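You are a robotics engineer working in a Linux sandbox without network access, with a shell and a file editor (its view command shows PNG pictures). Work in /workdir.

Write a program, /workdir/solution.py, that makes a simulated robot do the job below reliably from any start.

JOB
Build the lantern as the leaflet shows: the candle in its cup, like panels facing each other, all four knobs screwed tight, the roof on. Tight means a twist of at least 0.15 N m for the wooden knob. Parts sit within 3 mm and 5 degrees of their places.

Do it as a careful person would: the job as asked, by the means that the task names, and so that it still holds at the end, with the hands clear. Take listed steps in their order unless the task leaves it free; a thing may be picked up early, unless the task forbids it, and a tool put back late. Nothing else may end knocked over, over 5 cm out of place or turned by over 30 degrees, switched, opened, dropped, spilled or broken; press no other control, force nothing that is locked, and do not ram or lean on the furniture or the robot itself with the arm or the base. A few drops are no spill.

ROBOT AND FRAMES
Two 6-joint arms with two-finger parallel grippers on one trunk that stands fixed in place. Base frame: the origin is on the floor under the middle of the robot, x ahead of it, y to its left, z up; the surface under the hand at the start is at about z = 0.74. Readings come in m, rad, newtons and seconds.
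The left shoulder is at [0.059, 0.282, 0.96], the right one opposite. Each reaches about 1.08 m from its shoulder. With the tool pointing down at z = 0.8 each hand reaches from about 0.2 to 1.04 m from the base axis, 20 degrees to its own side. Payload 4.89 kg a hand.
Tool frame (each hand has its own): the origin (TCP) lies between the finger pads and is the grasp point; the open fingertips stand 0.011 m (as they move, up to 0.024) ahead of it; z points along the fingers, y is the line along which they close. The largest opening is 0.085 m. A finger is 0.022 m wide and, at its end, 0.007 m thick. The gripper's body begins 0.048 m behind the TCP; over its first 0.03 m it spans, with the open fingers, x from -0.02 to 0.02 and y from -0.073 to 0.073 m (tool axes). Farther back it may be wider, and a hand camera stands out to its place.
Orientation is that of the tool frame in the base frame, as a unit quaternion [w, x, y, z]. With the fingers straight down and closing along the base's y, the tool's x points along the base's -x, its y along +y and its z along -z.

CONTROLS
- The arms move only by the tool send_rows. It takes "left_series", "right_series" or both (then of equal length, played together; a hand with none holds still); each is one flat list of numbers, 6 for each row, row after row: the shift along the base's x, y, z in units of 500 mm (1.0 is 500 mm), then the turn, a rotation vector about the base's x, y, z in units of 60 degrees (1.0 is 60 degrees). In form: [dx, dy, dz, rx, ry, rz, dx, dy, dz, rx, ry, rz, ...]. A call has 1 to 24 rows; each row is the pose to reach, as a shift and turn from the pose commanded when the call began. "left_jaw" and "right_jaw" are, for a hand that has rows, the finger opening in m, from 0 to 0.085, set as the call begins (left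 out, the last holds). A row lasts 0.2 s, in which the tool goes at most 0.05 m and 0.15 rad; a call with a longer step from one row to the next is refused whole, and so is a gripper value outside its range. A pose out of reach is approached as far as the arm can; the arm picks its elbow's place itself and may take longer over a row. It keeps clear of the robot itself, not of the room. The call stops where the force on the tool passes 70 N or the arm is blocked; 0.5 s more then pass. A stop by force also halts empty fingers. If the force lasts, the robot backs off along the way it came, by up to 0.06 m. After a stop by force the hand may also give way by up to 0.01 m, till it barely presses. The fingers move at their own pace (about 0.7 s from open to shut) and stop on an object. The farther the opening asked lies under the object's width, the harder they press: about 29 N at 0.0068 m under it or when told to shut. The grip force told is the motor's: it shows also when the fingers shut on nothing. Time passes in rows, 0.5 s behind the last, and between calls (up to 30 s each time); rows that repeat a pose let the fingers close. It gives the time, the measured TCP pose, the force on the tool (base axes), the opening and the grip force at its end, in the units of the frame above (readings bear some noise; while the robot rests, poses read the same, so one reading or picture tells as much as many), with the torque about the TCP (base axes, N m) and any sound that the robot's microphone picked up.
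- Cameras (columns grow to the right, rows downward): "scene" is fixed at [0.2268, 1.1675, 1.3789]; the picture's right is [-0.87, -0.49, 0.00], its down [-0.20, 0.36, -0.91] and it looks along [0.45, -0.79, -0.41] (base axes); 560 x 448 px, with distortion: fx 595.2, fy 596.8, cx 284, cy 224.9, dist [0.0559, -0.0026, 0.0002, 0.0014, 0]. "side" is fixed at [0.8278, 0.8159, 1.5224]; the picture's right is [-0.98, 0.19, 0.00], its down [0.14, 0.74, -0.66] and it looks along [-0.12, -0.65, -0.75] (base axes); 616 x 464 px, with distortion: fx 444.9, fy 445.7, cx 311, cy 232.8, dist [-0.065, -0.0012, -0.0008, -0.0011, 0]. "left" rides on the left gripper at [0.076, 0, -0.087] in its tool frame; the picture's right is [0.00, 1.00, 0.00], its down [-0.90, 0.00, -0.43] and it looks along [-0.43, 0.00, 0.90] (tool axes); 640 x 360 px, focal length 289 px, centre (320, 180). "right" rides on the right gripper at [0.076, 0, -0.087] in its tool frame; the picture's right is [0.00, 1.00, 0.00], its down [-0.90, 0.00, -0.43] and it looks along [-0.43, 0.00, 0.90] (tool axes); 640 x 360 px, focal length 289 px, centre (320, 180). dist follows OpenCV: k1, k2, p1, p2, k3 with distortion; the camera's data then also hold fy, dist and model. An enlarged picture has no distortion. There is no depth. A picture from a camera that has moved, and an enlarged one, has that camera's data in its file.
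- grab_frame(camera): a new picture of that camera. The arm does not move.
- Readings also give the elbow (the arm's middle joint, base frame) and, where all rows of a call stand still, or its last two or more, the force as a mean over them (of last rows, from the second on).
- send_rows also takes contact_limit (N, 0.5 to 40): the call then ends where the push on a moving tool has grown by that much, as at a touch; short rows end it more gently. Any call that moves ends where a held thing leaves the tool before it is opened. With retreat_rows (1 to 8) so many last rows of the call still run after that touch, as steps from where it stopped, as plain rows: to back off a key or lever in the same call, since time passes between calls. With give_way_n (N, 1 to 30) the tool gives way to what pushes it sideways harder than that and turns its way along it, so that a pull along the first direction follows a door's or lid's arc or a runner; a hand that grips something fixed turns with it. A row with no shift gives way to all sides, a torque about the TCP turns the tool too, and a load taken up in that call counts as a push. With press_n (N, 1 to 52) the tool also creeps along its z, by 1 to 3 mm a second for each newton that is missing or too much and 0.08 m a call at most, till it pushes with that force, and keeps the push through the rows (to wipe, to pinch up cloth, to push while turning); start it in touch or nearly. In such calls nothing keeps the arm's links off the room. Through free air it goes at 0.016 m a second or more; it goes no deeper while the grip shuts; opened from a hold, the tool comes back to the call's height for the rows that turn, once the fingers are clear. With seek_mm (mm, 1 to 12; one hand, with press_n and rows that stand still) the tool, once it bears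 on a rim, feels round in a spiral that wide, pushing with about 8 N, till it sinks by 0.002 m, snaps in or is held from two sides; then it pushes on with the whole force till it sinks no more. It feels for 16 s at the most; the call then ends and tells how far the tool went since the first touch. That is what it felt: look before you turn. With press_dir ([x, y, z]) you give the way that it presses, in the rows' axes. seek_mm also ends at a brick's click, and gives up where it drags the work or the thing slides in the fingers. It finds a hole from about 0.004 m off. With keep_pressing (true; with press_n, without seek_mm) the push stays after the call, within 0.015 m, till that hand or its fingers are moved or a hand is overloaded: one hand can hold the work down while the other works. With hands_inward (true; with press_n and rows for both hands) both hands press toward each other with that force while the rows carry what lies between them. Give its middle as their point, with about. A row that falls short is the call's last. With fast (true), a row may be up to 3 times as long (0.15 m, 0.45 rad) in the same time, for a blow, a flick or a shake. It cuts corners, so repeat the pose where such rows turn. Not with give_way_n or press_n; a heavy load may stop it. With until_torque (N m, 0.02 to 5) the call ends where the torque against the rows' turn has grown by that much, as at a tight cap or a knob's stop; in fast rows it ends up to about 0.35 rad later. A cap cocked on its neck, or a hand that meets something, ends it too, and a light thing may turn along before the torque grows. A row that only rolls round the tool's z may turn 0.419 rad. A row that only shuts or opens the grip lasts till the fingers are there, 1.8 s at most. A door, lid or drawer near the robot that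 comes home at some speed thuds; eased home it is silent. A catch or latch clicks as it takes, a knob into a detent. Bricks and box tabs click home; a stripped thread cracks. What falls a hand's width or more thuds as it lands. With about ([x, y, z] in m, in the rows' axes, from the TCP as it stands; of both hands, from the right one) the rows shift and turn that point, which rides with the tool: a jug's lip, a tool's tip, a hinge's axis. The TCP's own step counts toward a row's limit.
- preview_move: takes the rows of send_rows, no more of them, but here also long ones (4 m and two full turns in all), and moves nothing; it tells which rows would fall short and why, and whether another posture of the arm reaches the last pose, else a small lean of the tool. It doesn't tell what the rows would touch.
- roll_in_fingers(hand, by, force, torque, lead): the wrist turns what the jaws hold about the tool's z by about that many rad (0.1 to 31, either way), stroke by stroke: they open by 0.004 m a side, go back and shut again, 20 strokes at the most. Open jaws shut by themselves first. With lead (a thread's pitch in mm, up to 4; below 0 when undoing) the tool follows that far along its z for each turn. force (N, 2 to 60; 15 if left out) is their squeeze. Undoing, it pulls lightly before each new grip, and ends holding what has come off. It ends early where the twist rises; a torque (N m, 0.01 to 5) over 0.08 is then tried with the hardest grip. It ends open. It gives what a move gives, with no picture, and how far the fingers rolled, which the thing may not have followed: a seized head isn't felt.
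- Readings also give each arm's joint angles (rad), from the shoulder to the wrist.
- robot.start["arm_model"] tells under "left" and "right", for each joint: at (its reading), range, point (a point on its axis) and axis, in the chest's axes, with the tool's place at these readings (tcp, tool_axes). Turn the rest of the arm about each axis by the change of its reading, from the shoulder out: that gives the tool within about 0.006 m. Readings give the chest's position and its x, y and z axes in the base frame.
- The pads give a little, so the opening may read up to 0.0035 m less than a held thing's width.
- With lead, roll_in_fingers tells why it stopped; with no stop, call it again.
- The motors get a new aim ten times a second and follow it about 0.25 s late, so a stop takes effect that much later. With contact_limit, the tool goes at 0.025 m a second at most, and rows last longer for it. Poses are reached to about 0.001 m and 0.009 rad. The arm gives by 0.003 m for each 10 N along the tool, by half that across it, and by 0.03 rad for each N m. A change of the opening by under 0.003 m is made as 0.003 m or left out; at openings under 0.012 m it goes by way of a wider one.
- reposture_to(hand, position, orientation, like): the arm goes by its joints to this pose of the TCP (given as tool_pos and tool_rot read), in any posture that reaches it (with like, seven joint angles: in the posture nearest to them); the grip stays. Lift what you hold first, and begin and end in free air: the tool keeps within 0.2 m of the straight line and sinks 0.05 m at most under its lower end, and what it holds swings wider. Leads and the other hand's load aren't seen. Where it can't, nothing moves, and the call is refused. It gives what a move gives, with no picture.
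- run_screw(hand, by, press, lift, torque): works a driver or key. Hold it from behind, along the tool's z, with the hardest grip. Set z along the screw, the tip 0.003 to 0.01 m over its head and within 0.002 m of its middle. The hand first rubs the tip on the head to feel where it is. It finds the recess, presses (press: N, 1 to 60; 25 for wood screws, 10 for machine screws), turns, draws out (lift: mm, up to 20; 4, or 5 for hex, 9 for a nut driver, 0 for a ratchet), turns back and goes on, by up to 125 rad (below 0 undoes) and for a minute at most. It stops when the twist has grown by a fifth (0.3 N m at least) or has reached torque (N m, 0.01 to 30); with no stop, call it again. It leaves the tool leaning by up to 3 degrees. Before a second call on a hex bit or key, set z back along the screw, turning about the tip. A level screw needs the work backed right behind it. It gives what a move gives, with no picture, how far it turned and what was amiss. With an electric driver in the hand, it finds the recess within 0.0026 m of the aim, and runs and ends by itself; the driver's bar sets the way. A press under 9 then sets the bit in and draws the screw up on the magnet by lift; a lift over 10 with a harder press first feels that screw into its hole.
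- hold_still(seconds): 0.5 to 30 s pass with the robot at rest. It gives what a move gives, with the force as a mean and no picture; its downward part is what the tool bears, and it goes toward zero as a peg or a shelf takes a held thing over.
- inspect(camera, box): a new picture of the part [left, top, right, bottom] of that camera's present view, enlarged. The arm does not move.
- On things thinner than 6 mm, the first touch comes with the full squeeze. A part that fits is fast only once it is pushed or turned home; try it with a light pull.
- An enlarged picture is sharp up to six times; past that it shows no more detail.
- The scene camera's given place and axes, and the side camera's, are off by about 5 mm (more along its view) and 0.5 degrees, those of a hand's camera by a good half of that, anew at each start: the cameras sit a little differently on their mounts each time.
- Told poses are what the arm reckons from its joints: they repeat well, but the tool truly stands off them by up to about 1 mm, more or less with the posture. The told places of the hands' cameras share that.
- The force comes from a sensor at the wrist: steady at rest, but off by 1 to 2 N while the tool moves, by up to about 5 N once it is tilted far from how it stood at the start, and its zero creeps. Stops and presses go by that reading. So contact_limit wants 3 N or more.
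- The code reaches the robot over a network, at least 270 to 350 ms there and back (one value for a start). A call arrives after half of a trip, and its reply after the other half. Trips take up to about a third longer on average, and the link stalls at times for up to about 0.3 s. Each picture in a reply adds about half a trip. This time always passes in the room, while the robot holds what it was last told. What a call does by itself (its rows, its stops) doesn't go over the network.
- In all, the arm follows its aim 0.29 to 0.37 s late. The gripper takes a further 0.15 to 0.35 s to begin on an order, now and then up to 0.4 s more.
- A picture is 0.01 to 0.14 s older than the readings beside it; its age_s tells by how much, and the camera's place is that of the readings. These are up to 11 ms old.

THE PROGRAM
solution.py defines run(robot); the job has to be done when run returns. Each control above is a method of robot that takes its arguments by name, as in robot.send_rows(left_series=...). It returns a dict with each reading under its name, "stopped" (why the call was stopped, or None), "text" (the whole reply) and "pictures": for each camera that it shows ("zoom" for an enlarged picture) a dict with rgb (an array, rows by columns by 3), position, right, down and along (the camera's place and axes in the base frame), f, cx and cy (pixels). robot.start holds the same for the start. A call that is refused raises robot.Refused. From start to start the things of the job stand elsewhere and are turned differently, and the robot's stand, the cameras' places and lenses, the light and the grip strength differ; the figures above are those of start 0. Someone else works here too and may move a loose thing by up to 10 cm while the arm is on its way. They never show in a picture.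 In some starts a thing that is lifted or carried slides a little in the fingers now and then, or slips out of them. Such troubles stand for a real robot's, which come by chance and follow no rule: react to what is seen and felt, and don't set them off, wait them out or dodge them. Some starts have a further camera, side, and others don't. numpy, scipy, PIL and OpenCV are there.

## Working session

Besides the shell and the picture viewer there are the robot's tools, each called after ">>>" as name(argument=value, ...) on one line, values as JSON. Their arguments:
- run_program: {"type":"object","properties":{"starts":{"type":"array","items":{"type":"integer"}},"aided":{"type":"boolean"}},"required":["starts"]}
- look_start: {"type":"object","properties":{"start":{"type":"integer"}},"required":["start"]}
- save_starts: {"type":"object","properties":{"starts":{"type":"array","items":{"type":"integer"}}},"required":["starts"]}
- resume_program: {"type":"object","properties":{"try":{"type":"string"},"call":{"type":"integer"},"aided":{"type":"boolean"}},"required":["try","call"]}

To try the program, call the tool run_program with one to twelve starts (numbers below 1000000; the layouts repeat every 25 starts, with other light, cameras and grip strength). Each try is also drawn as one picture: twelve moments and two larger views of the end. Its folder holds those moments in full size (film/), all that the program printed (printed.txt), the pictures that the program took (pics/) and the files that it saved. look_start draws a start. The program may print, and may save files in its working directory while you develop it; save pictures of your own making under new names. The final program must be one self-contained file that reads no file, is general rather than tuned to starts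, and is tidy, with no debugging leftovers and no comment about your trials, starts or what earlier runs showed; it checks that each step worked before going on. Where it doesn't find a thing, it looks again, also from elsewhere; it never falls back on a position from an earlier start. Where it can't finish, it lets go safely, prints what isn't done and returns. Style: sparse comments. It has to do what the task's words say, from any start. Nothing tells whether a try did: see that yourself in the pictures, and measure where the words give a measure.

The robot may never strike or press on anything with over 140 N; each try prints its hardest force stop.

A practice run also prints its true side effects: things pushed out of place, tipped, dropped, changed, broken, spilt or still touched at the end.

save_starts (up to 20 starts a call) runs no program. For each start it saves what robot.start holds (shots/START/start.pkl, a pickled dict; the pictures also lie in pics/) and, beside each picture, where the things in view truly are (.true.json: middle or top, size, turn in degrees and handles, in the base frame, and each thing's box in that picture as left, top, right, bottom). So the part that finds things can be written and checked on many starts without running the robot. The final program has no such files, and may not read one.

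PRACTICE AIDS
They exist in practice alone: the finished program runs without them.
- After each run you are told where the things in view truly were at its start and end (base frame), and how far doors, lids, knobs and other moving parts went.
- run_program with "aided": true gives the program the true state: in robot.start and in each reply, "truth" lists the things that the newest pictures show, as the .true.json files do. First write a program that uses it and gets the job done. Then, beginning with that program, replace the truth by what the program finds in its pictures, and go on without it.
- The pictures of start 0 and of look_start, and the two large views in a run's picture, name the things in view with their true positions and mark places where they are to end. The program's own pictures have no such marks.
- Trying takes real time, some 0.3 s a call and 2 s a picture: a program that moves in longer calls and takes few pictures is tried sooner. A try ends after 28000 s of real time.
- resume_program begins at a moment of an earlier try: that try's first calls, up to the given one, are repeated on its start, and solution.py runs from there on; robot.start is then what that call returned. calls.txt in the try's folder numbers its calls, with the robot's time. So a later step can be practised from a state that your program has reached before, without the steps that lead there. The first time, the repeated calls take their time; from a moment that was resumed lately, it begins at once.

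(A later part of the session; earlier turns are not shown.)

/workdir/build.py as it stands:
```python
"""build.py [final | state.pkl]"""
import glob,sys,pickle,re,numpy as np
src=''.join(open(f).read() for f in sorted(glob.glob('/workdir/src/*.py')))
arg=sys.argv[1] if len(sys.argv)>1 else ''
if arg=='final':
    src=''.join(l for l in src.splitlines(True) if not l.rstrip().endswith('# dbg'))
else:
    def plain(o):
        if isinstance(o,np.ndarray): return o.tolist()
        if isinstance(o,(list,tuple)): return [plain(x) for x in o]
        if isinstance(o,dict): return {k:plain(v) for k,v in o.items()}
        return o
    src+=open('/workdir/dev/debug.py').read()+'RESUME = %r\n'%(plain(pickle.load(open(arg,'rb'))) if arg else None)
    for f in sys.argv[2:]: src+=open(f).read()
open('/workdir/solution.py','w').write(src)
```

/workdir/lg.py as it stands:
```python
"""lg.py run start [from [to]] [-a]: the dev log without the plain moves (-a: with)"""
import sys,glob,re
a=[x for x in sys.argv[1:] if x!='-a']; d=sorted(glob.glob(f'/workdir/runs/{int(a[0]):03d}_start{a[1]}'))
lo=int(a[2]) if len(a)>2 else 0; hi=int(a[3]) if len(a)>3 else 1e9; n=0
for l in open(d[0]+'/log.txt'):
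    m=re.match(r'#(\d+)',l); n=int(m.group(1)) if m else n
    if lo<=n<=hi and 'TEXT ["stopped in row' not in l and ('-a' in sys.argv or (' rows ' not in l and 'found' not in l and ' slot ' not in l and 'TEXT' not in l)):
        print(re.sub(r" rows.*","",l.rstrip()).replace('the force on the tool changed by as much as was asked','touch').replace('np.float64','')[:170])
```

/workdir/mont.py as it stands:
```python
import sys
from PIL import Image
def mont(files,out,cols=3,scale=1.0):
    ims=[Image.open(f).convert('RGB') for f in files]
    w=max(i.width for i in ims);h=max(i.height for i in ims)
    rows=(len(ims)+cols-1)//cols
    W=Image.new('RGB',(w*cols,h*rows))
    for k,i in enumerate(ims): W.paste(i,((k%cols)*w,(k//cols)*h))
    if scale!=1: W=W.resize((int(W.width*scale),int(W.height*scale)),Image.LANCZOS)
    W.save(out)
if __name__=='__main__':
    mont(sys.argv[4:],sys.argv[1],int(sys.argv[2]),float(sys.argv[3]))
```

```bash
cd /workdir && export OMP_NUM_THREADS=1 OPENBLAS_NUM_THREADS=1 && (timeout 560 python3 dev/mock.py 0 1 2 3 4 5 6 7 8 9 10 11 12 > /tmp/mk1.txt 2>&1 &  timeout 560 python3 dev/mock.py 13 14 15 16 17 18 19 20 21 22 23 24 > /tmp/mk2.txt 2>&1; wait); cat /tmp/mk1.txt /tmp/mk2.txt
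```

```text
0 ok cpu 15 rows 1999 base (732.1 34.7 740.0|-71.0 t0.0) str 0.1 pulls 3 blk [] staged ['knob'] maxcost 1.09
1 ok cpu 16 rows 2167 base (739.7 -16.9 740.0|-122.0 t0.0) str 0.1 pulls 3 blk ['cup'] staged ['cup', 'knob'] maxcost 3.36
2 ok cpu 13 rows 2041 base (688.5 79.5 740.0|169.8 t0.0) str 0.1 pulls 3 blk [] staged [] maxcost 0.42
3 ok cpu 10 rows 1841 base (733.3 12.5 740.0|142.0 t0.0) str 0.0 pulls 1 blk [] staged [] maxcost 1.26
4 ok cpu 12 rows 2135 base (693.3 85.4 740.0|-77.6 t0.0) str 0.3 pulls 1 blk ['top frame'] staged ['top frame', 'knob'] maxcost 0.39
5 ok cpu 13 rows 2030 base (723.8 -5.8 740.0|-19.5 t0.0) str 0.0 pulls 2 blk ['cup'] staged ['cup'] maxcost 0.72
6 ok cpu 11 rows 1833 base (700.6 -46.9 740.0|-29.2 t0.0) str 0.0 pulls 2 blk [] staged [] maxcost 3.56
7 ok cpu 16 rows 2054 base (703.8 -50.4 740.0|-26.1 t0.0) str 0.0 pulls 3 blk ['cup'] staged ['cup', 'knob'] maxcost 2.93
8 ok cpu 10 rows 1894 base (705.2 -56.5 740.0|142.1 t0.0) str 0.0 pulls 1 blk [] staged ['knob'] maxcost 1.14
9 ok cpu 10 rows 2013 base (730.5 20.8 740.0|-126.8 t0.0) str 0.0 pulls 1 blk [] staged ['knob'] maxcost 2.4
10 ok cpu 9 rows 1949 base (697.0 -32.0 740.0|178.0 t0.0) str 0.0 pulls 0 blk [] staged ['knob'] maxcost 0.18
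11 ok cpu 14 rows 1998 base (724.5 14.6 740.0|-44.0 t0.0) str 0.0 pulls 3 blk [] staged ['knob', 'knob'] maxcost 1.01
12 ok cpu 17 rows 2169 base (723.1 -4.5 740.0|-92.2 t0.0) str 0.0 pulls 3 blk ['knob'] staged ['knob', 'cup'] maxcost 0.83
13 ok cpu 7 rows 1781 base (688.0 37.0 740.0|168.0 t0.0) str 0.0 pulls 0 blk [] staged [] maxcost 0.37
14 ok cpu 13 rows 2060 base (735.2 2.5 740.0|73.9 t0.0) str 0.0 pulls 2 blk [] staged ['cup'] maxcost 1.92
15 ok cpu 14 rows 1967 base (714.9 48.5 740.0|-171.7 t0.0) str 0.1 pulls 3 blk ['cup'] staged ['cup'] maxcost 0.09
16 ok cpu 17 rows 2045 base (736.4 20.0 740.0|-135.7 t0.0) str 0.0 pulls 3 blk ['candle', 'knob'] staged ['knob'] maxcost 0.39
17 ok cpu 12 rows 1933 base (727.5 11.4 740.0|108.7 t0.0) str 0.0 pulls 2 blk [] staged ['knob'] maxcost 0.37
18 ok cpu 17 rows 2192 base (740.0 1.0 740.0|151.1 t0.0) str 0.0 pulls 3 blk ['knob', 'knob'] staged ['knob', 'knob'] maxcost 0.38
19 ok cpu 10 rows 1963 base (716.2 40.3 740.0|-98.5 t0.0) str 0.0 pulls 1 blk [] staged ['knob'] maxcost 1.63
20 ok cpu 9 rows 1946 base (697.4 50.2 740.0|179.0 t0.0) str 0.0 pulls 1 blk [] staged [] maxcost 0.73
21 ok cpu 12 rows 1986 base (727.9 9.4 740.0|65.0 t0.0) str 0.0 pulls 2 blk [] staged ['knob'] maxcost 0.2
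22 ok cpu 12 rows 2079 base (726.4 0.6 740.0|172.7 t0.0) str 0.0 pulls 2 blk [] staged ['cup'] maxcost 1.52
23 ok cpu 13 rows 2054 base (728.8 16.5 740.0|170.9 t0.0) str 0.0 pulls 2 blk ['cup'] staged ['cup'] maxcost 1.07
24 ok cpu 16 rows 2084 base (693.8 -73.6 740.0|-131.8 t0.0) str 0.0 pulls 3 blk ['candle'] staged ['knob'] maxcost 3.12
```

```bash
cd /workdir && cat > exp/inj1.py <<'E'
INJECT = {
 25: [('post', 1, 0.5, 30, 0), ('knob', 1, 0.5, 50, 90)],
 26: [('candle', 1, 0.5, 40, 90), ('arched panel', 1, 0.5, 0, 0)],
 27: [('crossed panel', 1, 0.5, 20, 0), ('roof', 1, 0.5, 0, 0)],
 28: [('cup', 1, 0.5, 0, 0), ('top frame', 1, 0.5, 0, 0), ('knob', 2, 0.5, 0, 0)],
 29: [('post', 2, -0.03, 0, 0), ('knob', 3, -0.01, 0, 0)],
 31: [('arched panel', 2, -0.03, 0, 0), ('roof', 1, -0.03, 0, 0)],
 33: [('cup', 1, -0.03, 0, 0), ('candle', 1, -0.03, 0, 0), ('top frame', 1, -0.04, 0, 0)],
}
E
python3 build.py '' exp/inj1.py && tail -12 solution.py
```

```text
        return move(h, poses, **o)
    Hand.move = dropping
RESUME = None
INJECT = {
 25: [('post', 1, 0.5, 30, 0), ('knob', 1, 0.5, 50, 90)],
 26: [('candle', 1, 0.5, 40, 90), ('arched panel', 1, 0.5, 0, 0)],
 27: [('crossed panel', 1, 0.5, 20, 0), ('roof', 1, 0.5, 0, 0)],
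 28: [('cup', 1, 0.5, 0, 0), ('top frame', 1, 0.5, 0, 0), ('knob', 2, 0.5, 0, 0)],
 29: [('post', 2, -0.03, 0, 0), ('knob', 3, -0.01, 0, 0)],
 31: [('arched panel', 2, -0.03, 0, 0), ('roof', 1, -0.03, 0, 0)],
 33: [('cup', 1, -0.03, 0, 0), ('candle', 1, -0.03, 0, 0), ('top frame', 1, -0.04, 0, 0)],
}
```

>>> run_program(starts=[25,26,27,28,29,31,33])

```text
start 25: the program ran to its end; ended at 1478 s after 574 calls; force stops 0; side effects: none; picture: runs/017_start25/film.png
truly, at the start (base frame, m): lantern base middle [0.887, 0.13, 0.815], turned -97.0 degrees; candle cup middle [0.637, 0.151, 0.749], turned 94.0 degrees; flameless candle middle [0.747, 0.188, 0.778], turned -22.0 degrees; corner post middle [0.761, 0.482, 0.795], turned -102.0 degrees; corner post middle [0.785, 0.545, 0.795], turned -81.0 degrees; corner post middle [0.978, 0.347, 0.795], turned -100.0 degrees; corner post middle [0.858, 0.547, 0.795], turned -116.0 degrees; arched panel middle [0.762, 0.315, 0.799], turned -90.0 degrees; crossed panel middle [0.804, 0.315, 0.799], turned -90.0 degrees; arched panel middle [0.846, 0.315, 0.799], turned -90.0 degrees; crossed panel middle [0.888, 0.315, 0.799], turned -90.0 degrees; top frame middle [0.998, -0.127, 0.746], turned 180.0 degrees; lantern roof middle [0.797, -0.12, 0.771], turned 57.0 degrees; wooden knob middle [0.967, -0.256, 0.753], turned -32.0 degrees; wooden knob middle [0.888, -0.293, 0.753], turned 81.0 degrees; wooden knob middle [0.802, -0.31, 0.753], turned 140.0 degrees
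truly, at the end (base frame, m): lantern base middle [0.721, 0.033, 0.815], turned -70.0 degrees; candle cup middle [0.721, 0.033, 0.771], turned 55.0 degrees; flameless candle middle [0.721, 0.033, 0.804], turned -17.0 degrees; corner post middle [0.688, -0.036, 0.817], turned -70.0 degrees; corner post middle [0.753, 0.102, 0.817], turned -70.0 degrees; corner post middle [0.79, 0.001, 0.817], turned -70.0 degrees; corner post middle [0.651, 0.065, 0.817], turned -160.0 degrees; arched panel middle [0.702, 0.083, 0.819], turned -160.0 degrees; crossed panel middle [0.669, 0.014, 0.819], turned 110.0 degrees; arched panel middle [0.739, -0.018, 0.819], turned -160.0 degrees; crossed panel middle [0.772, 0.051, 0.819], turned -70.0 degrees; top frame middle [0.721, 0.033, 0.878], turned -160.0 degrees; lantern roof middle [0.797, -0.12, 0.771], turned 57.0 degrees; wooden knob middle [0.967, -0.256, 0.753], turned -32.0 degrees; wooden knob middle [0.888, -0.293, 0.753], turned 81.0 degrees; wooden knob middle [0.79, 0.001, 0.897], turned 168.0 degrees
Setback: the post slipped out of the fingers
Setback: the knob slipped out of the fingers
Setback: no way is clear to move the knob
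Setback: no way is clear to move the knob
Setback: no way is clear to move the knob
Setback: no way is clear to move the knob
Not done: a knob is not built in; a roof is not built in

start 26: the program ran to its end; ended at 852 s after 337 calls; force stops 0; side effects: ln candle on the floor; picture: runs/017_start26/film.png
truly, at the start (base frame, m): lantern base middle [0.883, -0.095, 0.815], turned -161.0 degrees; candle cup middle [0.704, -0.111, 0.749], turned -156.0 degrees; flameless candle middle [0.823, -0.286, 0.778], turned 63.0 degrees; corner post middle [0.847, 0.253, 0.795], turned -117.0 degrees; corner post middle [0.747, 0.197, 0.795], turned -91.0 degrees; corner post middle [1.016, 0.235, 0.795], turned -70.0 degrees; corner post middle [0.85, 0.3, 0.795], turned -61.0 degrees; arched panel middle [0.812, 0.115, 0.799], turned -90.0 degrees; crossed panel middle [0.854, 0.115, 0.799], turned -90.0 degrees; arched panel middle [0.896, 0.115, 0.799], turned -90.0 degrees; crossed panel middle [0.938, 0.115, 0.799], turned -90.0 degrees; top frame middle [1.115, -0.509, 0.746], turned 7.0 degrees; lantern roof middle [0.846, -0.586, 0.771], turned -152.0 degrees; wooden knob middle [1.052, -0.247, 0.753], turned -13.0 degrees; wooden knob middle [0.815, -0.46, 0.753], turned -136.0 degrees; wooden knob middle [0.962, -0.248, 0.753], turned 59.0 degrees
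truly, at the end (base frame, m): lantern base middle [0.735, -0.013, 0.815], turned -118.0 degrees; candle cup middle [0.734, -0.013, 0.771], turned 177.0 degrees; flameless candle middle [0.263, -0.103, 0.021], turned 67.0 degrees; corner post middle [0.847, 0.253, 0.795], turned -117.0 degrees; corner post middle [0.747, 0.197, 0.795], turned -91.0 degrees; corner post middle [1.016, 0.235, 0.795], turned -70.0 degrees; corner post middle [0.85, 0.3, 0.795], turned -61.0 degrees; arched panel middle [0.812, 0.115, 0.799], turned -90.0 degrees; crossed panel middle [0.854, 0.115, 0.799], turned -90.0 degrees; arched panel middle [0.896, 0.115, 0.799], turned -90.0 degrees; crossed panel middle [0.938, 0.115, 0.799], turned -90.0 degrees; top frame middle [1.115, -0.509, 0.746], turned 7.0 degrees; lantern roof middle [0.846, -0.586, 0.771], turned -152.0 degrees; wooden knob middle [1.052, -0.247, 0.753], turned -13.0 degrees; wooden knob middle [0.815, -0.46, 0.753], turned -136.0 degrees; wooden knob middle [0.962, -0.248, 0.753], turned 59.0 degrees
Setback: the candle slipped out of the fingers
Setback: the candle is not where it was
Not found yet: candle
Not found yet: candle
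Setback: no way is clear to move the candle
Setback: no way is clear to move the candle
Not done: a candle is not built in; a post is not built in; a arched panel is not built in; a crossed panel is not built in; a top frame is not built in; a knob is not built in; a roof is not built in

start 27: the program ran to its end; ended at 914 s after 364 calls; force stops 0; side effects: none; picture: runs/017_start27/film.png
truly, at the start (base frame, m): lantern base middle [0.917, 0.08, 0.815], turned 168.0 degrees; candle cup middle [0.668, -0.286, 0.749], turned -2.0 degrees; flameless candle middle [0.718, -0.061, 0.778], turned -159.0 degrees; corner post middle [0.91, 0.353, 0.795], turned -88.0 degrees; corner post middle [0.689, 0.455, 0.795], turned -86.0 degrees; corner post middle [0.818, 0.424, 0.795], turned -111.0 degrees; corner post middle [1.01, 0.481, 0.795], turned -82.0 degrees; arched panel middle [0.762, 0.265, 0.799], turned -90.0 degrees; crossed panel middle [0.804, 0.265, 0.799], turned -90.0 degrees; arched panel middle [0.846, 0.265, 0.799], turned -90.0 degrees; crossed panel middle [0.888, 0.265, 0.799], turned -90.0 degrees; top frame middle [0.947, -0.188, 0.746], turned 153.0 degrees; lantern roof middle [0.899, -0.363, 0.771], turned 179.0 degrees; wooden knob middle [0.666, -0.397, 0.753], turned -111.0 degrees; wooden knob middle [0.958, -0.476, 0.753], turned -16.0 degrees; wooden knob middle [0.768, -0.256, 0.753], turned -168.0 degrees
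truly, at the end (base frame, m): lantern base middle [0.7, 0.074, 0.815], turned -158.0 degrees; candle cup middle [0.7, 0.073, 0.771], turned 5.0 degrees; flameless candle middle [0.7, 0.073, 0.804], turned -152.0 degrees; corner post middle [0.771, 0.043, 0.817], turned -69.0 degrees; corner post middle [0.73, 0.143, 0.817], turned -68.0 degrees; corner post middle [0.63, 0.103, 0.817], turned -159.0 degrees; corner post middle [0.67, 0.004, 0.817], turned -158.0 degrees; arched panel middle [0.68, 0.123, 0.819], turned 22.0 degrees; crossed panel middle [0.63, 0.311, 0.743], turned 61.0 degrees; arched panel middle [0.722, 0.024, 0.819], turned -159.0 degrees; crossed panel middle [0.888, 0.265, 0.799], turned -90.0 degrees; top frame middle [0.947, -0.188, 0.746], turned 153.0 degrees; lantern roof middle [0.899, -0.363, 0.771], turned 179.0 degrees; wooden knob middle [0.666, -0.397, 0.753], turned -111.0 degrees; wooden knob middle [0.958, -0.476, 0.753], turned -16.0 degrees; wooden knob middle [0.768, -0.256, 0.753], turned -168.0 degrees
Setback: the crossed panel slipped out of the fingers
Not found yet: crossed panel
Not found yet: crossed panel
Not found yet: crossed panel
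Giving up: the crossed panel cannot be found
Not done: a crossed panel is not built in; a top frame is not built in; a knob is not built in; a roof is not built in

start 28: the program ran to its end; ended at 2149 s after 681 calls; force stops 0; side effects: none; picture: runs/017_start28/film.png
truly, at the start (base frame, m): lantern base middle [0.778, 0.018, 0.815], turned 142.0 degrees; candle cup middle [0.954, 0.017, 0.749], turned 74.0 degrees; flameless candle middle [0.66, -0.413, 0.778], turned 71.0 degrees; corner post middle [0.656, 0.279, 0.795], turned -114.0 degrees; corner post middle [0.938, 0.325, 0.795], turned -98.0 degrees; corner post middle [1.0, 0.374, 0.795], turned -47.0 degrees; corner post middle [0.768, 0.392, 0.795], turned -78.0 degrees; arched panel middle [0.762, 0.215, 0.799], turned -90.0 degrees; crossed panel middle [0.804, 0.215, 0.799], turned -90.0 degrees; arched panel middle [0.846, 0.215, 0.799], turned -90.0 degrees; crossed panel middle [0.888, 0.215, 0.799], turned -90.0 degrees; top frame middle [0.934, -0.238, 0.746], turned -99.0 degrees; lantern roof middle [0.868, -0.47, 0.771], turned -41.0 degrees; wooden knob middle [0.794, -0.371, 0.753], turned -178.0 degrees; wooden knob middle [0.763, -0.323, 0.753], turned -33.0 degrees; wooden knob middle [0.712, -0.249, 0.753], turned -75.0 degrees
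truly, at the end (base frame, m): lantern base middle [0.728, 0.01, 0.815], turned 142.0 degrees; candle cup middle [0.728, 0.009, 0.771], turned -24.0 degrees; flameless candle middle [0.727, 0.008, 0.804], turned 107.0 degrees; corner post middle [0.652, 0.0, 0.817], turned -128.0 degrees; corner post middle [0.737, -0.067, 0.817], turned -128.0 degrees; corner post middle [0.804, 0.019, 0.817], turned -128.0 degrees; corner post middle [0.719, 0.085, 0.817], turned -127.0 degrees; arched panel middle [0.694, -0.033, 0.819], turned -38.0 degrees; crossed panel middle [0.686, 0.042, 0.819], turned 52.0 degrees; arched panel middle [0.761, 0.052, 0.819], turned -38.0 degrees; crossed panel middle [0.77, -0.025, 0.819], turned -128.0 degrees; top frame middle [0.728, 0.009, 0.878], turned -129.0 degrees; lantern roof middle [0.727, 0.009, 0.908], turned 51.0 degrees; wooden knob middle [0.804, 0.019, 0.897], turned 148.0 degrees; wooden knob middle [0.719, 0.086, 0.897], turned 63.0 degrees; wooden knob middle [0.737, -0.066, 0.897], turned -25.0 degrees
Setback: the cup is not where it was
Setback: the cup slipped out of the fingers
Setback: the top frame slipped out of the fingers
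Setback: the knob slipped out of the fingers
The lantern is built.

start 29: the program ran to its end; ended at 2015 s after 796 calls; force stops 0; side effects: none; picture: runs/017_start29/film.png
truly, at the start (base frame, m): lantern base middle [0.747, 0.156, 0.815], turned -72.0 degrees; candle cup middle [0.716, -0.383, 0.749], turned -9.0 degrees; flameless candle middle [0.898, 0.107, 0.778], turned -93.0 degrees; corner post middle [0.762, 0.452, 0.795], turned -78.0 degrees; corner post middle [0.845, 0.495, 0.795], turned -61.0 degrees; corner post middle [0.982, 0.341, 0.795], turned -68.0 degrees; corner post middle [0.99, 0.459, 0.795], turned -47.0 degrees; arched panel middle [0.762, 0.315, 0.799], turned -90.0 degrees; crossed panel middle [0.804, 0.315, 0.799], turned -90.0 degrees; arched panel middle [0.846, 0.315, 0.799], turned -90.0 degrees; crossed panel middle [0.888, 0.315, 0.799], turned -90.0 degrees; top frame middle [0.753, -0.067, 0.746], turned 154.0 degrees; lantern roof middle [0.772, -0.27, 0.771], turned 149.0 degrees; wooden knob middle [0.9, 0.021, 0.753], turned -97.0 degrees; wooden knob middle [0.903, -0.236, 0.753], turned -102.0 degrees; wooden knob middle [0.946, -0.408, 0.753], turned 143.0 degrees
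truly, at the end (base frame, m): lantern base middle [0.676, 0.116, 0.815], turned -49.0 degrees; candle cup middle [0.675, 0.115, 0.771], turned 2.0 degrees; flameless candle middle [0.675, 0.115, 0.804], turned -99.0 degrees; corner post middle [0.67, 0.04, 0.817], turned -139.0 degrees; corner post middle [0.599, 0.121, 0.817], turned -139.0 degrees; corner post middle [0.752, 0.111, 0.817], turned -138.0 degrees; corner post middle [0.68, 0.192, 0.817], turned -139.0 degrees; arched panel middle [0.634, 0.08, 0.819], turned -49.0 degrees; crossed panel middle [0.639, 0.156, 0.819], turned 41.0 degrees; arched panel middle [0.716, 0.15, 0.819], turned -49.0 degrees; crossed panel middle [0.711, 0.074, 0.819], turned -139.0 degrees; top frame middle [0.676, 0.115, 0.878], turned 131.0 degrees; lantern roof middle [0.772, -0.27, 0.771], turned 149.0 degrees; wooden knob middle [0.9, 0.021, 0.753], turned -97.0 degrees; wooden knob middle [0.599, 0.121, 0.897], turned 9.0 degrees; wooden knob middle [0.671, 0.04, 0.897], turned -80.0 degrees
Setback: the candle is not where it was
Setback: the post slipped out of the fingers
Setback: the knob slipped out of the fingers
Setback: the knob cannot be brought to the lantern
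Setback: the knob cannot be brought to the lantern
Setback: the knob cannot be brought to the lantern
Not done: a knob is not built in; a roof is not built in

start 31: the program ran to its end; ended at 1048 s after 417 calls; force stops 0; side effects: none; picture: runs/017_start31/film.png
truly, at the start (base frame, m): lantern base middle [0.812, -0.051, 0.815], turned -1.0 degrees; candle cup middle [0.649, -0.173, 0.749], turned -96.0 degrees; flameless candle middle [0.961, -0.314, 0.778], turned -77.0 degrees; corner post middle [0.687, 0.23, 0.795], turned -61.0 degrees; corner post middle [0.812, 0.231, 0.795], turned -119.0 degrees; corner post middle [0.82, 0.285, 0.795], turned -68.0 degrees; corner post middle [0.891, 0.211, 0.795], turned -61.0 degrees; arched panel middle [0.762, 0.115, 0.799], turned -90.0 degrees; crossed panel middle [0.804, 0.115, 0.799], turned -90.0 degrees; arched panel middle [0.846, 0.115, 0.799], turned -90.0 degrees; crossed panel middle [0.888, 0.115, 0.799], turned -90.0 degrees; top frame middle [0.806, -0.27, 0.746], turned 9.0 degrees; lantern roof middle [1.09, -0.298, 0.771], turned 54.0 degrees; wooden knob middle [0.705, -0.416, 0.753], turned -44.0 degrees; wooden knob middle [0.956, -0.473, 0.753], turned -29.0 degrees; wooden knob middle [0.673, -0.259, 0.753], turned 63.0 degrees
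truly, at the end (base frame, m): lantern base middle [0.694, -0.054, 0.815], turned -32.0 degrees; candle cup middle [0.693, -0.054, 0.771], turned -97.0 degrees; flameless candle middle [0.693, -0.055, 0.804], turned -48.0 degrees; corner post middle [0.619, -0.071, 0.817], turned -32.0 degrees; corner post middle [0.768, -0.036, 0.817], turned -123.0 degrees; corner post middle [0.676, 0.021, 0.817], turned -121.0 degrees; corner post middle [0.711, -0.127, 0.817], turned -121.0 degrees; arched panel middle [0.664, -0.099, 0.819], turned -31.0 degrees; crossed panel middle [0.804, 0.115, 0.799], turned -90.0 degrees; arched panel middle [0.828, -0.014, 0.759], turned 14.0 degrees; crossed panel middle [0.888, 0.115, 0.799], turned -90.0 degrees; top frame middle [0.806, -0.27, 0.746], turned 9.0 degrees; lantern roof middle [1.09, -0.298, 0.771], turned 54.0 degrees; wooden knob middle [0.705, -0.416, 0.753], turned -44.0 degrees; wooden knob middle [0.956, -0.473, 0.753], turned -29.0 degrees; wooden knob middle [0.673, -0.259, 0.753], turned 63.0 degrees
Setback: the post slipped out of the fingers
Setback: the arched panel slipped out of the fingers
Setback: the arched panel slipped out of the fingers
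Not found yet: arched panel
Not found yet: arched panel
Not found yet: arched panel
Giving up: the arched panel cannot be found
Not done: a arched panel is not built in; a crossed panel is not built in; a top frame is not built in; a knob is not built in; a roof is not built in

start 33: the program ran to its end; ended at 1061 s after 434 calls; force stops 0; side effects: ln candle on the floor; picture: runs/017_start33/film.png
truly, at the start (base frame, m): lantern base middle [0.779, -0.054, 0.815], turned 147.0 degrees; candle cup middle [0.878, -0.597, 0.749], turned -118.0 degrees; flameless candle middle [0.642, -0.36, 0.778], turned 83.0 degrees; corner post middle [0.731, 0.212, 0.795], turned -103.0 degrees; corner post middle [0.743, 0.298, 0.795], turned -109.0 degrees; corner post middle [0.934, 0.253, 0.795], turned -66.0 degrees; corner post middle [0.876, 0.333, 0.795], turned -58.0 degrees; arched panel middle [0.762, 0.115, 0.799], turned -90.0 degrees; crossed panel middle [0.804, 0.115, 0.799], turned -90.0 degrees; arched panel middle [0.846, 0.115, 0.799], turned -90.0 degrees; crossed panel middle [0.888, 0.115, 0.799], turned -90.0 degrees; top frame middle [0.818, -0.273, 0.746], turned -95.0 degrees; lantern roof middle [0.73, -0.453, 0.771], turned 59.0 degrees; wooden knob middle [1.046, -0.291, 0.753], turned 0.0 degrees; wooden knob middle [0.915, -0.389, 0.753], turned 30.0 degrees; wooden knob middle [0.682, -0.264, 0.753], turned 1.0 degrees
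truly, at the end (base frame, m): lantern base middle [0.698, -0.059, 0.815], turned 142.0 degrees; candle cup middle [0.698, -0.058, 0.771], turned -128.0 degrees; flameless candle middle [0.354, 0.114, 0.021], turned 39.0 degrees; corner post middle [0.731, 0.212, 0.795], turned -103.0 degrees; corner post middle [0.743, 0.298, 0.795], turned -109.0 degrees; corner post middle [0.934, 0.253, 0.795], turned -66.0 degrees; corner post middle [0.876, 0.333, 0.795], turned -58.0 degrees; arched panel middle [0.762, 0.115, 0.799], turned -90.0 degrees; crossed panel middle [0.804, 0.115, 0.799], turned -90.0 degrees; arched panel middle [0.846, 0.115, 0.799], turned -90.0 degrees; crossed panel middle [0.888, 0.115, 0.799], turned -90.0 degrees; top frame middle [0.818, -0.273, 0.746], turned -95.0 degrees; lantern roof middle [0.73, -0.453, 0.771], turned 59.0 degrees; wooden knob middle [1.046, -0.291, 0.753], turned 0.0 degrees; wooden knob middle [0.915, -0.389, 0.753], turned 30.0 degrees; wooden knob middle [0.682, -0.264, 0.753], turned 1.0 degrees
Setback: the cup slipped out of the fingers
Setback: the candle slipped out of the fingers
Not found yet: candle
Setback: no way is clear to move the candle
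Not found yet: candle
Not found yet: candle
Setback: no way is clear to move the candle
Not found yet: candle
Not found yet: candle
Setback: no way is clear to move the candle
Not done: a candle is not built in; a post is not built in; a arched panel is not built in; a crossed panel is not built in; a top frame is not built in; a knob is not built in; a roof is not built in
```

```bash
cd /workdir; python3 sm.py 017 | cut -c1-700; grep -h "INJECT\|perched\|toppled\|on_lantern" runs/017_start25/log.txt | head -30
```

```text
017_start25  B B B |#73 cup..+ |#98 cand+ |#118 post
   !!#128 the post slipped out of the fingers c<-0.21 -1.63 -0.74|0.14 -0.50 0.72> q 0.22 0.23 c<-0.52 -1.66 -1.67|-0.27 -0.16 0.12> q 0.23 0.23 c<-1.91 -2.30 0.56|0.13 -0.37 -1.95> q 0.22 0.21 c<-0.82 -3.77 0.26|0.14 -0.77 -1.36> q 0.29 0.28 |#165 post |#181 post.++ |#205 post++ |#226 post++ |#246 post++ |#266 arch...+ |#297 arch+ |#317 cros.+ |#343 cros.+ |#366 top+ |#388 knob
   !!#398 the knob slipped out of the fingers c<2.05 0.92 0.12|0.05 -0.05 2.99> q 0.19 0.19 c<1.34 2.54 0.28|-0.01 -0.06 3.81> q 0.16 0.16 c<0.87 0.60 -0.09|-0.23 -0.08 -3.76> q 0.20 0.20 c<0.66 1.02 0.57|-0.00 -0.02 16.77> q 0.20 0.20 |#436 knob |#459 knob
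   !!#459 no way is clear to move the knob c<-0.95 -0.35 -0.16|-0.01 0.04 -23.49> q 0.20 0.19 c<-0.21 -2.16 1.55|-0.07 -0.00 0.97> q 0.16 0.17 c<2.67 1.80 -0.13|-0.04 0.01 -22.30> q 0.20 0.20 |#497 knob
   !!#497 no way is clear to move the knob c<2.57 1.42 0.87|-0.05 -0.05 21.82> q 0.16 0.16 c<-1.82 -1.60 0.08|-0.01 -0.09 8.53> q 0.15 0.16 c<-1.18 -0.08 0.52|-0.00 0.01 -22.42> q 0.20 0.19 |#535 knob
   !!#535 no way is clear to move the knob c<2.27 1.77 0.52|-0.02 -0.15 2.93> q 0.19 0.18 c<1.55 1.72 0.64|0.07 -0.01 7.87> q 0.16 0.15 c<0.45 1.12 0.36|-0.05 -0.06 16.33> q 0.19 0.20 |#573 knob
   !!#573 no way is clear to move the knob
017_start26  B B B B |#88 cup+ |#108 cand
   !!#118 the candle slipped out of the fingers c<0.02 -0.33 -1.35|-0.00 -0.01 0.00> q 0.30 0.25 |#156 candJJJJ |#180 cand
   !!#182 the candle is not where it was c<-2.96 2.82 2.13|-0.02 -0.13 0.00> q 0.32 0.29 c<1.14 -1.27 0.81|0.05 0.07 -0.00> q 0.33 0.32 c<0.34 0.75 -1.44|-0.02 0.12 0.00> q 0.31 0.26 |#298 cand
   !!#298 no way is clear to move the candle c<-2.71 2.96 2.21|-0.02 -0.19 0.00> q 0.34 0.26 |#336 cand
   !!#336 no way is clear to move the candle
017_start27  B B B |#73 cup+ |#92 cand+ |#111 post++ |#133 post++ |#153 post++ |#173 post++ |#192 arch+ |#214 arch g<-0.05 0.03 -1.46|-0.01 -0.26 0.12> q 0.46 0.52.+J |#239 cros
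   !!#250 the crossed panel slipped out of the fingers c<-0.04 -1.94 0.26|0.08 0.02 0.09> q 0.27 0.23 c<-1.90 1.66 17.56|0.02 0.06 1.10> q 0.34 0.34 c<1.48 -0.15 13.41|-0.04 0.12 1.56> q 0.34 0.34 c<2.17 -0.23 14.34|-0.16 -0.11 0.40> q 0.24 0.24 c<0.54 -1.69 14.44|0.27 0.05 -0.66> q 0.36 0.36 c<1.55 1.26 15.01|-0.17 0.01 -0.22> q 0.25 0.25
017_start28  B |#53 cup
   !!#55 the cup is not where it was |#94 cup
   !!#102 the cup slipped out of the fingers |#140 cup+ |#158 cand+ |#176 post++ |#196 post++ |#217 post++ |#239 post++ |#260 arch+ |#280 arch+ |#300 cros.......+ |#343 cros............. g<2.65 0.02 -1.02|-0.01 1.67 0.02> q 0.83 0.84.........+ |#436 top
   !!#448 the top frame slipped out of the fingers |#486 top.+ |#510 knob |#532 knob
   !!#540 the knob slipped out of the fingers |#578 knob |#591 knob |#614 knob |#637 knob |#660 roof+
017_start29  B B |#63 cup+ |#84 cand
   !!#89 the candle is not where it was |#128 cand+ |#147 post++ |#167 post
   !!#177 the post slipped out of the fingers c<0.60 1.80 -0.49|0.16 0.13 -1.29> q 0.15 0.15 c<0.34 -2.06 -0.23|-0.47 0.14 -1.27> q 0.32 0.32 c<3.48 -2.54 -0.73|0.14 -0.52 -1.84> q 0.17 0.17 |#214 post++ |#233 post++ |#253 post++ |#273 arch+ |#293 arch.........+JJ |#344 cros+ |#366 cros.....+ |#402 top+ |#426 knob |#449 knob |#474 knob
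   !!#484 the knob slipped out of the fingers c<1.07 1.71 0.66|0.02 0.00 -5.30> q 0.13 0.14 c<-2.21 2.33 5.90|-0.02 0.12 0.21> q 0.18 0.18 |#523 knob |#537 knob |#549 knob |#562 knob |#574 knob |#586 knob
   !!#586 the knob cannot be brought to the lantern c<-1.66 2.37 -0.10|-0.02 0.05 -5.66> q 0.15 0.15 c<1.85 -2.22 0.52|0.06 0.02 7.69> q 0.17 0.16 |#625 knob |#638 knob |#651 knob |#665 knob |#677 knob |#689 knob
   !!#689 the knob cannot be brought to the lantern c<-0.19 -1.69 6.97|0.04 0.10 7.92> q 0.19 0.19 c<-1.37 1.92 -0.04|0.03 -0.05 -16.92> q 0.16 0.17 |#728 knob |#745 knob |#757 knob |#769 knob |#781 knob |#793 knob
   !!#793 the knob cannot be brought to the lantern
017_start31  B B |#64 cup+ |#83 cand+ |#102 post++ |#122 post [#129 'heard: thud', 'stopped in row 8 (left hand): the held thing left the tool; the commanded pose is now the measured one']
   !!#129 the post slipped out of the fingers |#166 post++ |#187 post g<-1.00 -1.16 8.81|0.66 -0.46 0.17> q 0.64 0.28++ |#208 post++ |#228 arch [#233 'stopped in row 4 (left hand): the held thing left the tool; the commanded pose is now the measured one']
   !!#233 the arched panel slipped out of the fingers |#272 arch+ |#294 arch
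   !!#303 the arched panel slipped out of the fingers c<-2.69 1.78 -0.45|0.04 -0.07 -0.10> q 0.25 0.25 c<-0.94 1.24 13.78|0.01 -0.04 0.23> q 0.27 0.27 c<-0.26 -0.71 13.45|0.03 -0.06 -0.11> q 0.29 0.29
017_start33  B |#53 cup
   !!#64 the cup slipped out of the fingers c<-1.17 -2.53 -1.89|-0.05 -0.02 -0.00> q 0.30 0.26 |#104 cup+ |#119 cand
   !!#129 the candle slipped out of the fingers c<-0.80 2.00 0.93|-0.01 -0.02 0.00> q 0.32 0.28 c<0.62 2.38 -0.60|0.08 0.11 0.00> q 0.29 0.28 |#205 cand
   !!#205 no way is clear to move the candle c<0.79 1.88 0.88|0.19 0.10 0.00> q 0.30 0.27 c<-0.78 2.07 -1.41|-0.01 0.01 0.00> q 0.35 0.31 c<0.51 2.45 -1.10|0.07 0.01 0.00> q 0.30 0.28 |#319 cand
   !!#319 no way is clear to move the candle c<-0.87 1.21 0.82|0.05 -0.08 -0.00> q 0.31 0.28 c<-0.66 2.22 0.01|0.03 0.10 0.00> q 0.32 0.29 c<0.67 2.51 -0.16|-0.03 0.02 0.00> q 0.28 0.27 |#433 cand
   !!#433 no way is clear to move the candle
#42   found knob (968.7 -258.3 740.7|-9.2 t0.0) on_lantern 0.47
#42   found knob (968.7 -258.3 740.7|-9.2 t0.0) toppled 0.47
#42   found knob (968.7 -258.3 740.7|-9.2 t0.0) perched 0.47
#126 INJECT post (653.9 355.9 928.0|2.0 t29.9)
#165   found knob (889.5 -294.2 741.0|12.5 t0.0) on_lantern 0.45
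#165   found post (624.0 152.1 753.3|-43.6 t90.0) toppled 0.52
#165   found arched panel (760.5 313.9 745.6|90.3 t4.3) perched 0.5
#396 INJECT knob (680.7 -130.3 925.1|58.9 t46.7)
#436   found knob (889.7 -294.3 741.0|13.4 t0.0) on_lantern 0.49
#436   found knob (889.7 -294.3 741.0|13.4 t0.0) toppled 0.49
#436   found knob (772.0 -49.8 753.3|83.0 t90.0) toppled 0.38
#436   found knob (772.0 -49.8 753.3|83.0 t90.0) perched 0.38
#497   found knob (969.2 -258.4 740.6|-9.0 t0.0) on_lantern 0.49
#497   found knob (969.2 -258.4 740.6|-9.0 t0.0) toppled 0.49
#497   found knob (771.8 -50.6 753.7|48.7 t90.0) toppled 0.38
#497   found knob (771.8 -50.6 753.7|48.7 t90.0) perched 0.38
#535   found knob (889.5 -294.5 741.2|12.8 t0.0) on_lantern 0.5
#535   found knob (889.5 -294.5 741.2|12.8 t0.0) toppled 0.5
#535   found knob (889.5 -294.5 741.2|12.8 t0.0) perched 0.5
#535   found knob (771.1 -51.1 755.1|60.2 t91.8) perched 0.38
#573   found knob (890.0 -294.1 740.7|12.8 t0.0) on_lantern 0.5
#573   found knob (890.0 -294.1 740.7|12.8 t0.0) toppled 0.5
#573   found knob (772.3 -50.3 753.1|-124.3 t90.0) toppled 0.39
#573   found knob (772.3 -50.3 753.1|-124.3 t90.0) perched 0.39
```

```bash
cd /workdir && python3 lg.py 17 28 299 436 | grep -v "^#[0-9]*   over" | cut -c1-150 | head -90
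```

```text
#300   lantern (727.8 10.3 741.1|52.2 t0.1) <0.02 -0.02 0.38|-0.09 -0.01 0.05> q 0.60 n 1543
#300   check arched panel <-1.44 0.67 0.61|-0.02 -0.05 0.24> q 0.72 0.54 n 41
#300 ===== crossed panel cpu 70 rss 335
#300 plan crossed panel left (803.6 214.6 854.0|90.0 t0.1) -> (684.9 43.7 875.5|-127.8 t0.1) 0.07
#302   measure crossed panel (803.8 214.0 745.8|90.1 t0.1) <0.29 -0.51 0.18|0.00 -0.00 0.10> q 0.69 n 70
#304   width 0.006
#313   grip crossed panel <1.00 -0.01 -1.37|-0.01 -0.25 -0.00> q 0.84 0.81 n 101
#313   lantern (727.6 9.6 741.1|52.1 t0.2) <-0.15 -0.68 -0.05|-0.05 0.16 -0.07> q 0.60 n 1294
#313   near <0.06 0.07 -0.12|-0.02 -0.01 0.10> q 0.64 n 153
#316   probe [0. 0. 0.] below rim -0.5 no
#319   probe [-1.  0.  0.] below rim 0.7 no
#322   probe [ 0. -1.  0.] below rim 2.4 no
#325   probe [0. 1. 0.] below rim 1.2 no
#328   probe [1. 0. 0.] below rim 4.8 no
#331   probe [-1. -1.  0.] below rim -0.5 no
#334   probe [-1.  1.  0.] below rim -0.1 no
#337   probe [ 1. -1.  0.] below rim 11.0 ok
#339   lowered <0.93 -2.10 -0.09|-0.37 -0.20 -0.12>
#343   lantern (728.3 9.9 741.0|52.2 t0.0) <0.70 0.21 -0.04|0.15 -0.16 0.02> q 0.59 n 1425
#343   check crossed panel <0.45 -0.48 -1.57|-0.20 0.13 0.05> q 0.88 0.53 n 37
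#343 ===== crossed panel cpu 72 rss 335
#343 plan crossed panel left (888.2 214.7 854.3|-90.0 t0.1) -> (771.0 -23.3 875.5|-127.8 t0.0) 0.06
#345   measure crossed panel (887.7 215.7 745.6|89.8 t0.1) <-0.35 1.03 -0.18|-0.00 0.00 -0.23> q 0.72 n 75
#347   width 0.006
#354   grip crossed panel <0.79 0.01 -1.83|-0.01 -0.20 -0.05> q 0.86 0.82 n 100
#354   lantern (728.2 9.6 741.1|52.1 t0.1) <-0.09 -0.22 0.07|-0.11 0.01 -0.06> q 0.59 n 1204
#354   near <0.04 0.28 0.14|-0.03 -0.02 -0.12> q 0.60 n 139
#358   probe [0. 0. 0.] below rim 1.3 no
#361   probe [-1.  0.  0.] below rim 2.0 no
#364   probe [ 0. -1.  0.] below rim 2.7 no
#367   probe [0. 1. 0.] below rim 3.2 no
#370   probe [1. 0. 0.] below rim 2.3 no
#373   probe [-1. -1.  0.] below rim 2.7 no
#376   probe [-1.  1.  0.] below rim 6.9 no
#379   probe [ 1. -1.  0.] below rim 2.4 no
#382   probe [1. 1. 0.] below rim 2.8 no
#385   probe [-2.  0.  0.] below rim 3.7 no
#388   probe [ 0. -2.  0.] below rim 3.5 no
#391   probe [0. 2. 0.] below rim 3.2 no
#394   probe [2. 0. 0.] below rim 2.2 no
#400   grip crossed panel <2.65 0.02 -1.02|-0.01 1.67 0.02> q 0.83 0.84 n 101
#400   lantern (728.2 9.6 740.8|52.1 t0.1) <-0.08 -0.00 -0.27|0.03 -0.04 0.02> q 0.60 n 1161
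#400   near <-0.03 0.21 0.07|-0.03 -0.02 -0.01> q 0.64 n 136
#403   probe [0. 0. 0.] below rim 1.0 no
#406   probe [-1.  0.  0.] below rim 1.5 no
#409   probe [ 0. -1.  0.] below rim 1.7 no
#412   probe [0. 1. 0.] below rim 1.9 no
#415   probe [1. 0. 0.] below rim 2.6 no
#418   probe [-1. -1.  0.] below rim 2.9 no
#421   probe [-1.  1.  0.] below rim 4.1 no
#424   probe [ 1. -1.  0.] below rim 2.5 no
#427   probe [1. 1. 0.] below rim 2.6 no
#430   probe [-2.  0.  0.] below rim 11.5 ok
#432   lowered <0.66 0.40 0.93|-0.97 -0.01 -0.13>
#436   lantern (727.9 10.2 741.2|52.1 t0.1) <-0.22 0.55 0.32|0.11 0.01 -0.02> q 0.57 n 1372
#436   check crossed panel <-0.25 -0.03 -0.75|-0.12 0.09 0.18> q 0.73 0.42 n 36
#436 ===== top frame cpu 75 rss 335
```

```bash
cd /workdir && python3 lg.py 17 28 354 396 -a | grep -v TEXT | cut -c1-150 | head -64; python3 mont.py m1.png 2 1 runs/017_start28/d0354_grip.jpg runs/017_start28/d0354_near.jpg runs/017_start28/d0400_near.jpg runs/017_start28/d0354_lantern.jpg
```

```text
#354   grip crossed panel <0.79 0.01 -1.83|-0.01 -0.20 -0.05> q 0.86 0.82 n 100
#354   lantern (728.2 9.6 741.1|52.1 t0.1) <-0.09 -0.22 0.07|-0.11 0.01 -0.06> q 0.59 n 1204
#354   near <0.04 0.28 0.14|-0.03 -0.02 -0.12> q 0.60 n 139
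#355 L (770.4 -23.5 1007.8|-128.0 t0.0) w5.6 F[0.3, 0.1, -0.1] T[-0.02, 0.01, -0.02]
#356 L (770.4 -23.6 1007.7|-128.0 t0.8) w5.6 F[0.2, 0.1, 0.3] T[-0.03, -0.01, 0.0]
#357 L (773.1 -21.8 984.2|-128.0 t0.7) w5.6 F[0.4, 0.1, 0.2] T[-0.01, 0.04, 0.0]
#357   over <0.47 -0.05 109.42|0.03 0.40 0.02>
#358 L (773.6 -21.7 979.5|-128.0 t1.0) w5.6 F[0.2, -0.3, 0.0] T[0.06, 0.01, 0.03] STOP[stopped in row 10 (left hand): touch; the commanded pose now li
#358   probe [0. 0. 0.] below rim 1.3 no
#359 L (772.4 -21.4 983.4|-128.0 t1.0) w5.6 F[0.3, 0.3, -0.6] T[-0.04, 0.02, -0.01]
#360 L (773.7 -20.8 983.4|-128.0 t1.0) w5.6 F[0.4, 0.2, -0.7] T[-0.02, 0.01, 0.0]
#360   over <0.87 0.38 108.63|-0.28 0.50 0.02>
#361 L (773.5 -21.4 978.8|-128.0 t1.0) w5.6 F[0.9, 0.0, 0.1] T[0.01, 0.12, 0.0] STOP[stopped in row 10 (left hand): touch; the commanded pose now lies
#361   probe [-1.  0.  0.] below rim 2.0 no
#362 L (773.5 -21.4 983.5|-128.0 t1.0) w5.6 F[0.8, 0.0, -0.3] T[0.01, 0.1, -0.02]
#363 L (773.5 -21.4 983.4|-128.0 t1.0) w5.6 F[0.5, 0.0, -0.3] T[0.01, 0.06, -0.01]
#363   over <0.77 -0.41 108.63|-0.38 0.45 0.02>
#364 L (773.6 -21.4 978.1|-128.0 t0.9) w5.6 F[0.6, 0.0, 0.3] T[0.01, 0.06, -0.02] STOP[stopped in row 10 (left hand): touch; the commanded pose now li
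#364   probe [ 0. -1.  0.] below rim 2.7 no
#365 L (773.4 -21.4 983.1|-128.0 t0.9) w5.6 F[0.6, 0.1, -0.5] T[-0.01, 0.05, -0.03]
#366 L (771.6 -19.9 983.2|-128.0 t0.9) w5.6 F[0.6, 0.3, -0.5] T[-0.03, 0.06, -0.02]
#366   over <-0.94 1.18 108.43|-0.33 0.35 0.02>
#367 L (771.9 -19.7 977.6|-128.0 t0.8) w5.6 F[0.9, 1.4, 1.2] T[0.07, 0.02, -0.04] STOP[stopped in row 11 (left hand): touch; the commanded pose now li
#367   probe [0. 1. 0.] below rim 3.2 no
#368 L (772.1 -19.6 983.7|-128.0 t0.8) w5.6 F[0.3, 0.2, -0.1] T[0.04, 0.04, -0.02]
#369 L (772.0 -20.8 984.2|-128.0 t0.3) w5.6 F[2.0, 2.6, 0.6] T[0.19, -0.01, -0.03]
#369   over <-0.14 1.43 109.40|0.28 0.14 0.02>
#370 L (772.0 -22.5 978.5|-128.2 t0.5) w6.0 F[1.4, 2.1, 1.2] T[0.19, -0.05, -0.03] STOP[stopped in row 11 (left hand): touch; the commanded pose now l
#370   probe [1. 0. 0.] below rim 2.3 no
#371 L (771.7 -23.4 983.0|-128.0 t0.6) w5.6 F[0.5, 0.7, -0.2] T[0.04, 0.01, -0.01]
#372 L (773.3 -21.5 983.0|-128.0 t0.7) w5.6 F[0.5, -0.1, 0.4] T[0.02, 0.04, 0.0]
#372   over <1.05 -0.04 108.22|-0.13 0.19 0.02>
#373 L (773.3 -21.4 978.1|-128.0 t0.9) w5.6 F[0.5, -0.2, 0.4] T[0.04, 0.07, 0.0] STOP[stopped in row 12 (left hand): touch; the commanded pose now lie
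#373   probe [-1. -1.  0.] below rim 2.7 no
#374 L (772.7 -21.2 983.2|-128.1 t0.9) w5.6 F[0.5, 0.2, 0.0] T[-0.03, 0.05, -0.01]
#375 L (773.2 -20.2 982.9|-128.0 t0.9) w5.6 F[0.4, 0.2, 0.0] T[-0.02, 0.06, -0.01]
#375   over <0.66 0.88 108.13|-0.33 0.35 0.02>
#376 L (772.7 -18.5 973.9|-128.0 t0.8) w5.6 F[0.9, 0.1, 0.1] T[0.0, 0.09, 0.01] STOP[stopped in row 14 (left hand): touch; the commanded pose now lies
#376   probe [-1.  1.  0.] below rim 6.9 no
#377 L (772.0 -18.9 982.8|-128.0 t0.7) w5.6 F[0.6, 0.7, 0.4] T[-0.09, 0.06, 0.01]
#378 L (772.3 -22.6 982.7|-128.0 t0.6) w5.6 F[0.6, 2.0, 0.5] T[0.02, -0.04, -0.02]
#378   over <-0.23 -0.56 107.91|0.18 0.34 0.02>
#379 L (773.5 -23.2 978.4|-128.0 t0.7) w5.6 F[0.5, 0.6, 0.9] T[-0.03, -0.02, 0.03] STOP[stopped in row 11 (left hand): touch; the commanded pose now l
#379   probe [ 1. -1.  0.] below rim 2.4 no
#380 L (773.7 -23.4 982.8|-128.0 t0.7) w5.6 F[0.4, 1.5, -0.7] T[-0.16, -0.02, -0.01]
#381 L (771.0 -22.0 982.5|-128.0 t0.5) w6.0 F[1.7, 0.9, 0.2] T[0.04, -0.12, 0.02]
#381   over <-1.24 -0.06 107.71|0.13 0.19 0.02>
#382 L (771.9 -21.4 978.0|-128.0 t1.0) w5.6 F[0.6, 0.4, 0.8] T[-0.01, -0.01, 0.01] STOP[stopped in row 11 (left hand): touch; the commanded pose now l
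#382   probe [1. 1. 0.] below rim 2.8 no
#383 L (770.9 -21.6 982.9|-128.0 t0.8) w5.6 F[0.6, 0.6, -0.6] T[0.01, -0.03, -0.03]
#384 L (773.6 -20.0 982.6|-128.0 t1.0) w5.6 F[0.0, 0.1, -0.1] T[-0.03, -0.04, -0.01]
#384   over <0.77 1.18 107.83|-0.28 0.50 0.02>
#385 L (773.7 -19.8 977.1|-128.0 t1.1) w5.6 F[0.7, 0.0, 0.3] T[0.02, 0.09, 0.01] STOP[stopped in row 11 (left hand): touch; the commanded pose now lie
#385   probe [-2.  0.  0.] below rim 3.7 no
#386 L (774.1 -19.9 983.5|-128.0 t0.7) w5.6 F[0.6, 0.0, 0.5] T[0.02, 0.07, -0.01]
#387 L (774.3 -22.0 983.2|-128.0 t0.7) w5.6 F[0.4, 0.7, 0.0] T[-0.1, 0.05, 0.0]
#387   over <1.67 -0.25 108.42|0.03 0.40 0.02>
#388 L (774.4 -22.4 977.3|-128.0 t0.8) w5.6 F[1.6, 2.2, 2.0] T[-0.01, -0.01, 0.01] STOP[stopped in row 12 (left hand): touch; the commanded pose now l
#388   probe [ 0. -2.  0.] below rim 3.5 no
#389 L (773.8 -22.9 983.0|-128.0 t0.8) w5.6 F[0.6, 0.9, -0.6] T[-0.02, -0.05, -0.02]
#390 L (770.5 -20.8 983.3|-128.0 t0.7) w5.6 F[1.5, 0.6, -0.2] T[0.04, 0.1, -0.01]
#390   over <-1.75 0.66 108.52|-0.13 0.19 0.02>
#391 L (771.0 -20.2 977.6|-128.1 t1.1) w5.6 F[0.3, 0.3, 1.1] T[0.02, 0.01, 0.0] STOP[stopped in row 11 (left hand): touch; the commanded pose now lies
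#391   probe [0. 2. 0.] below rim 3.2 no
```

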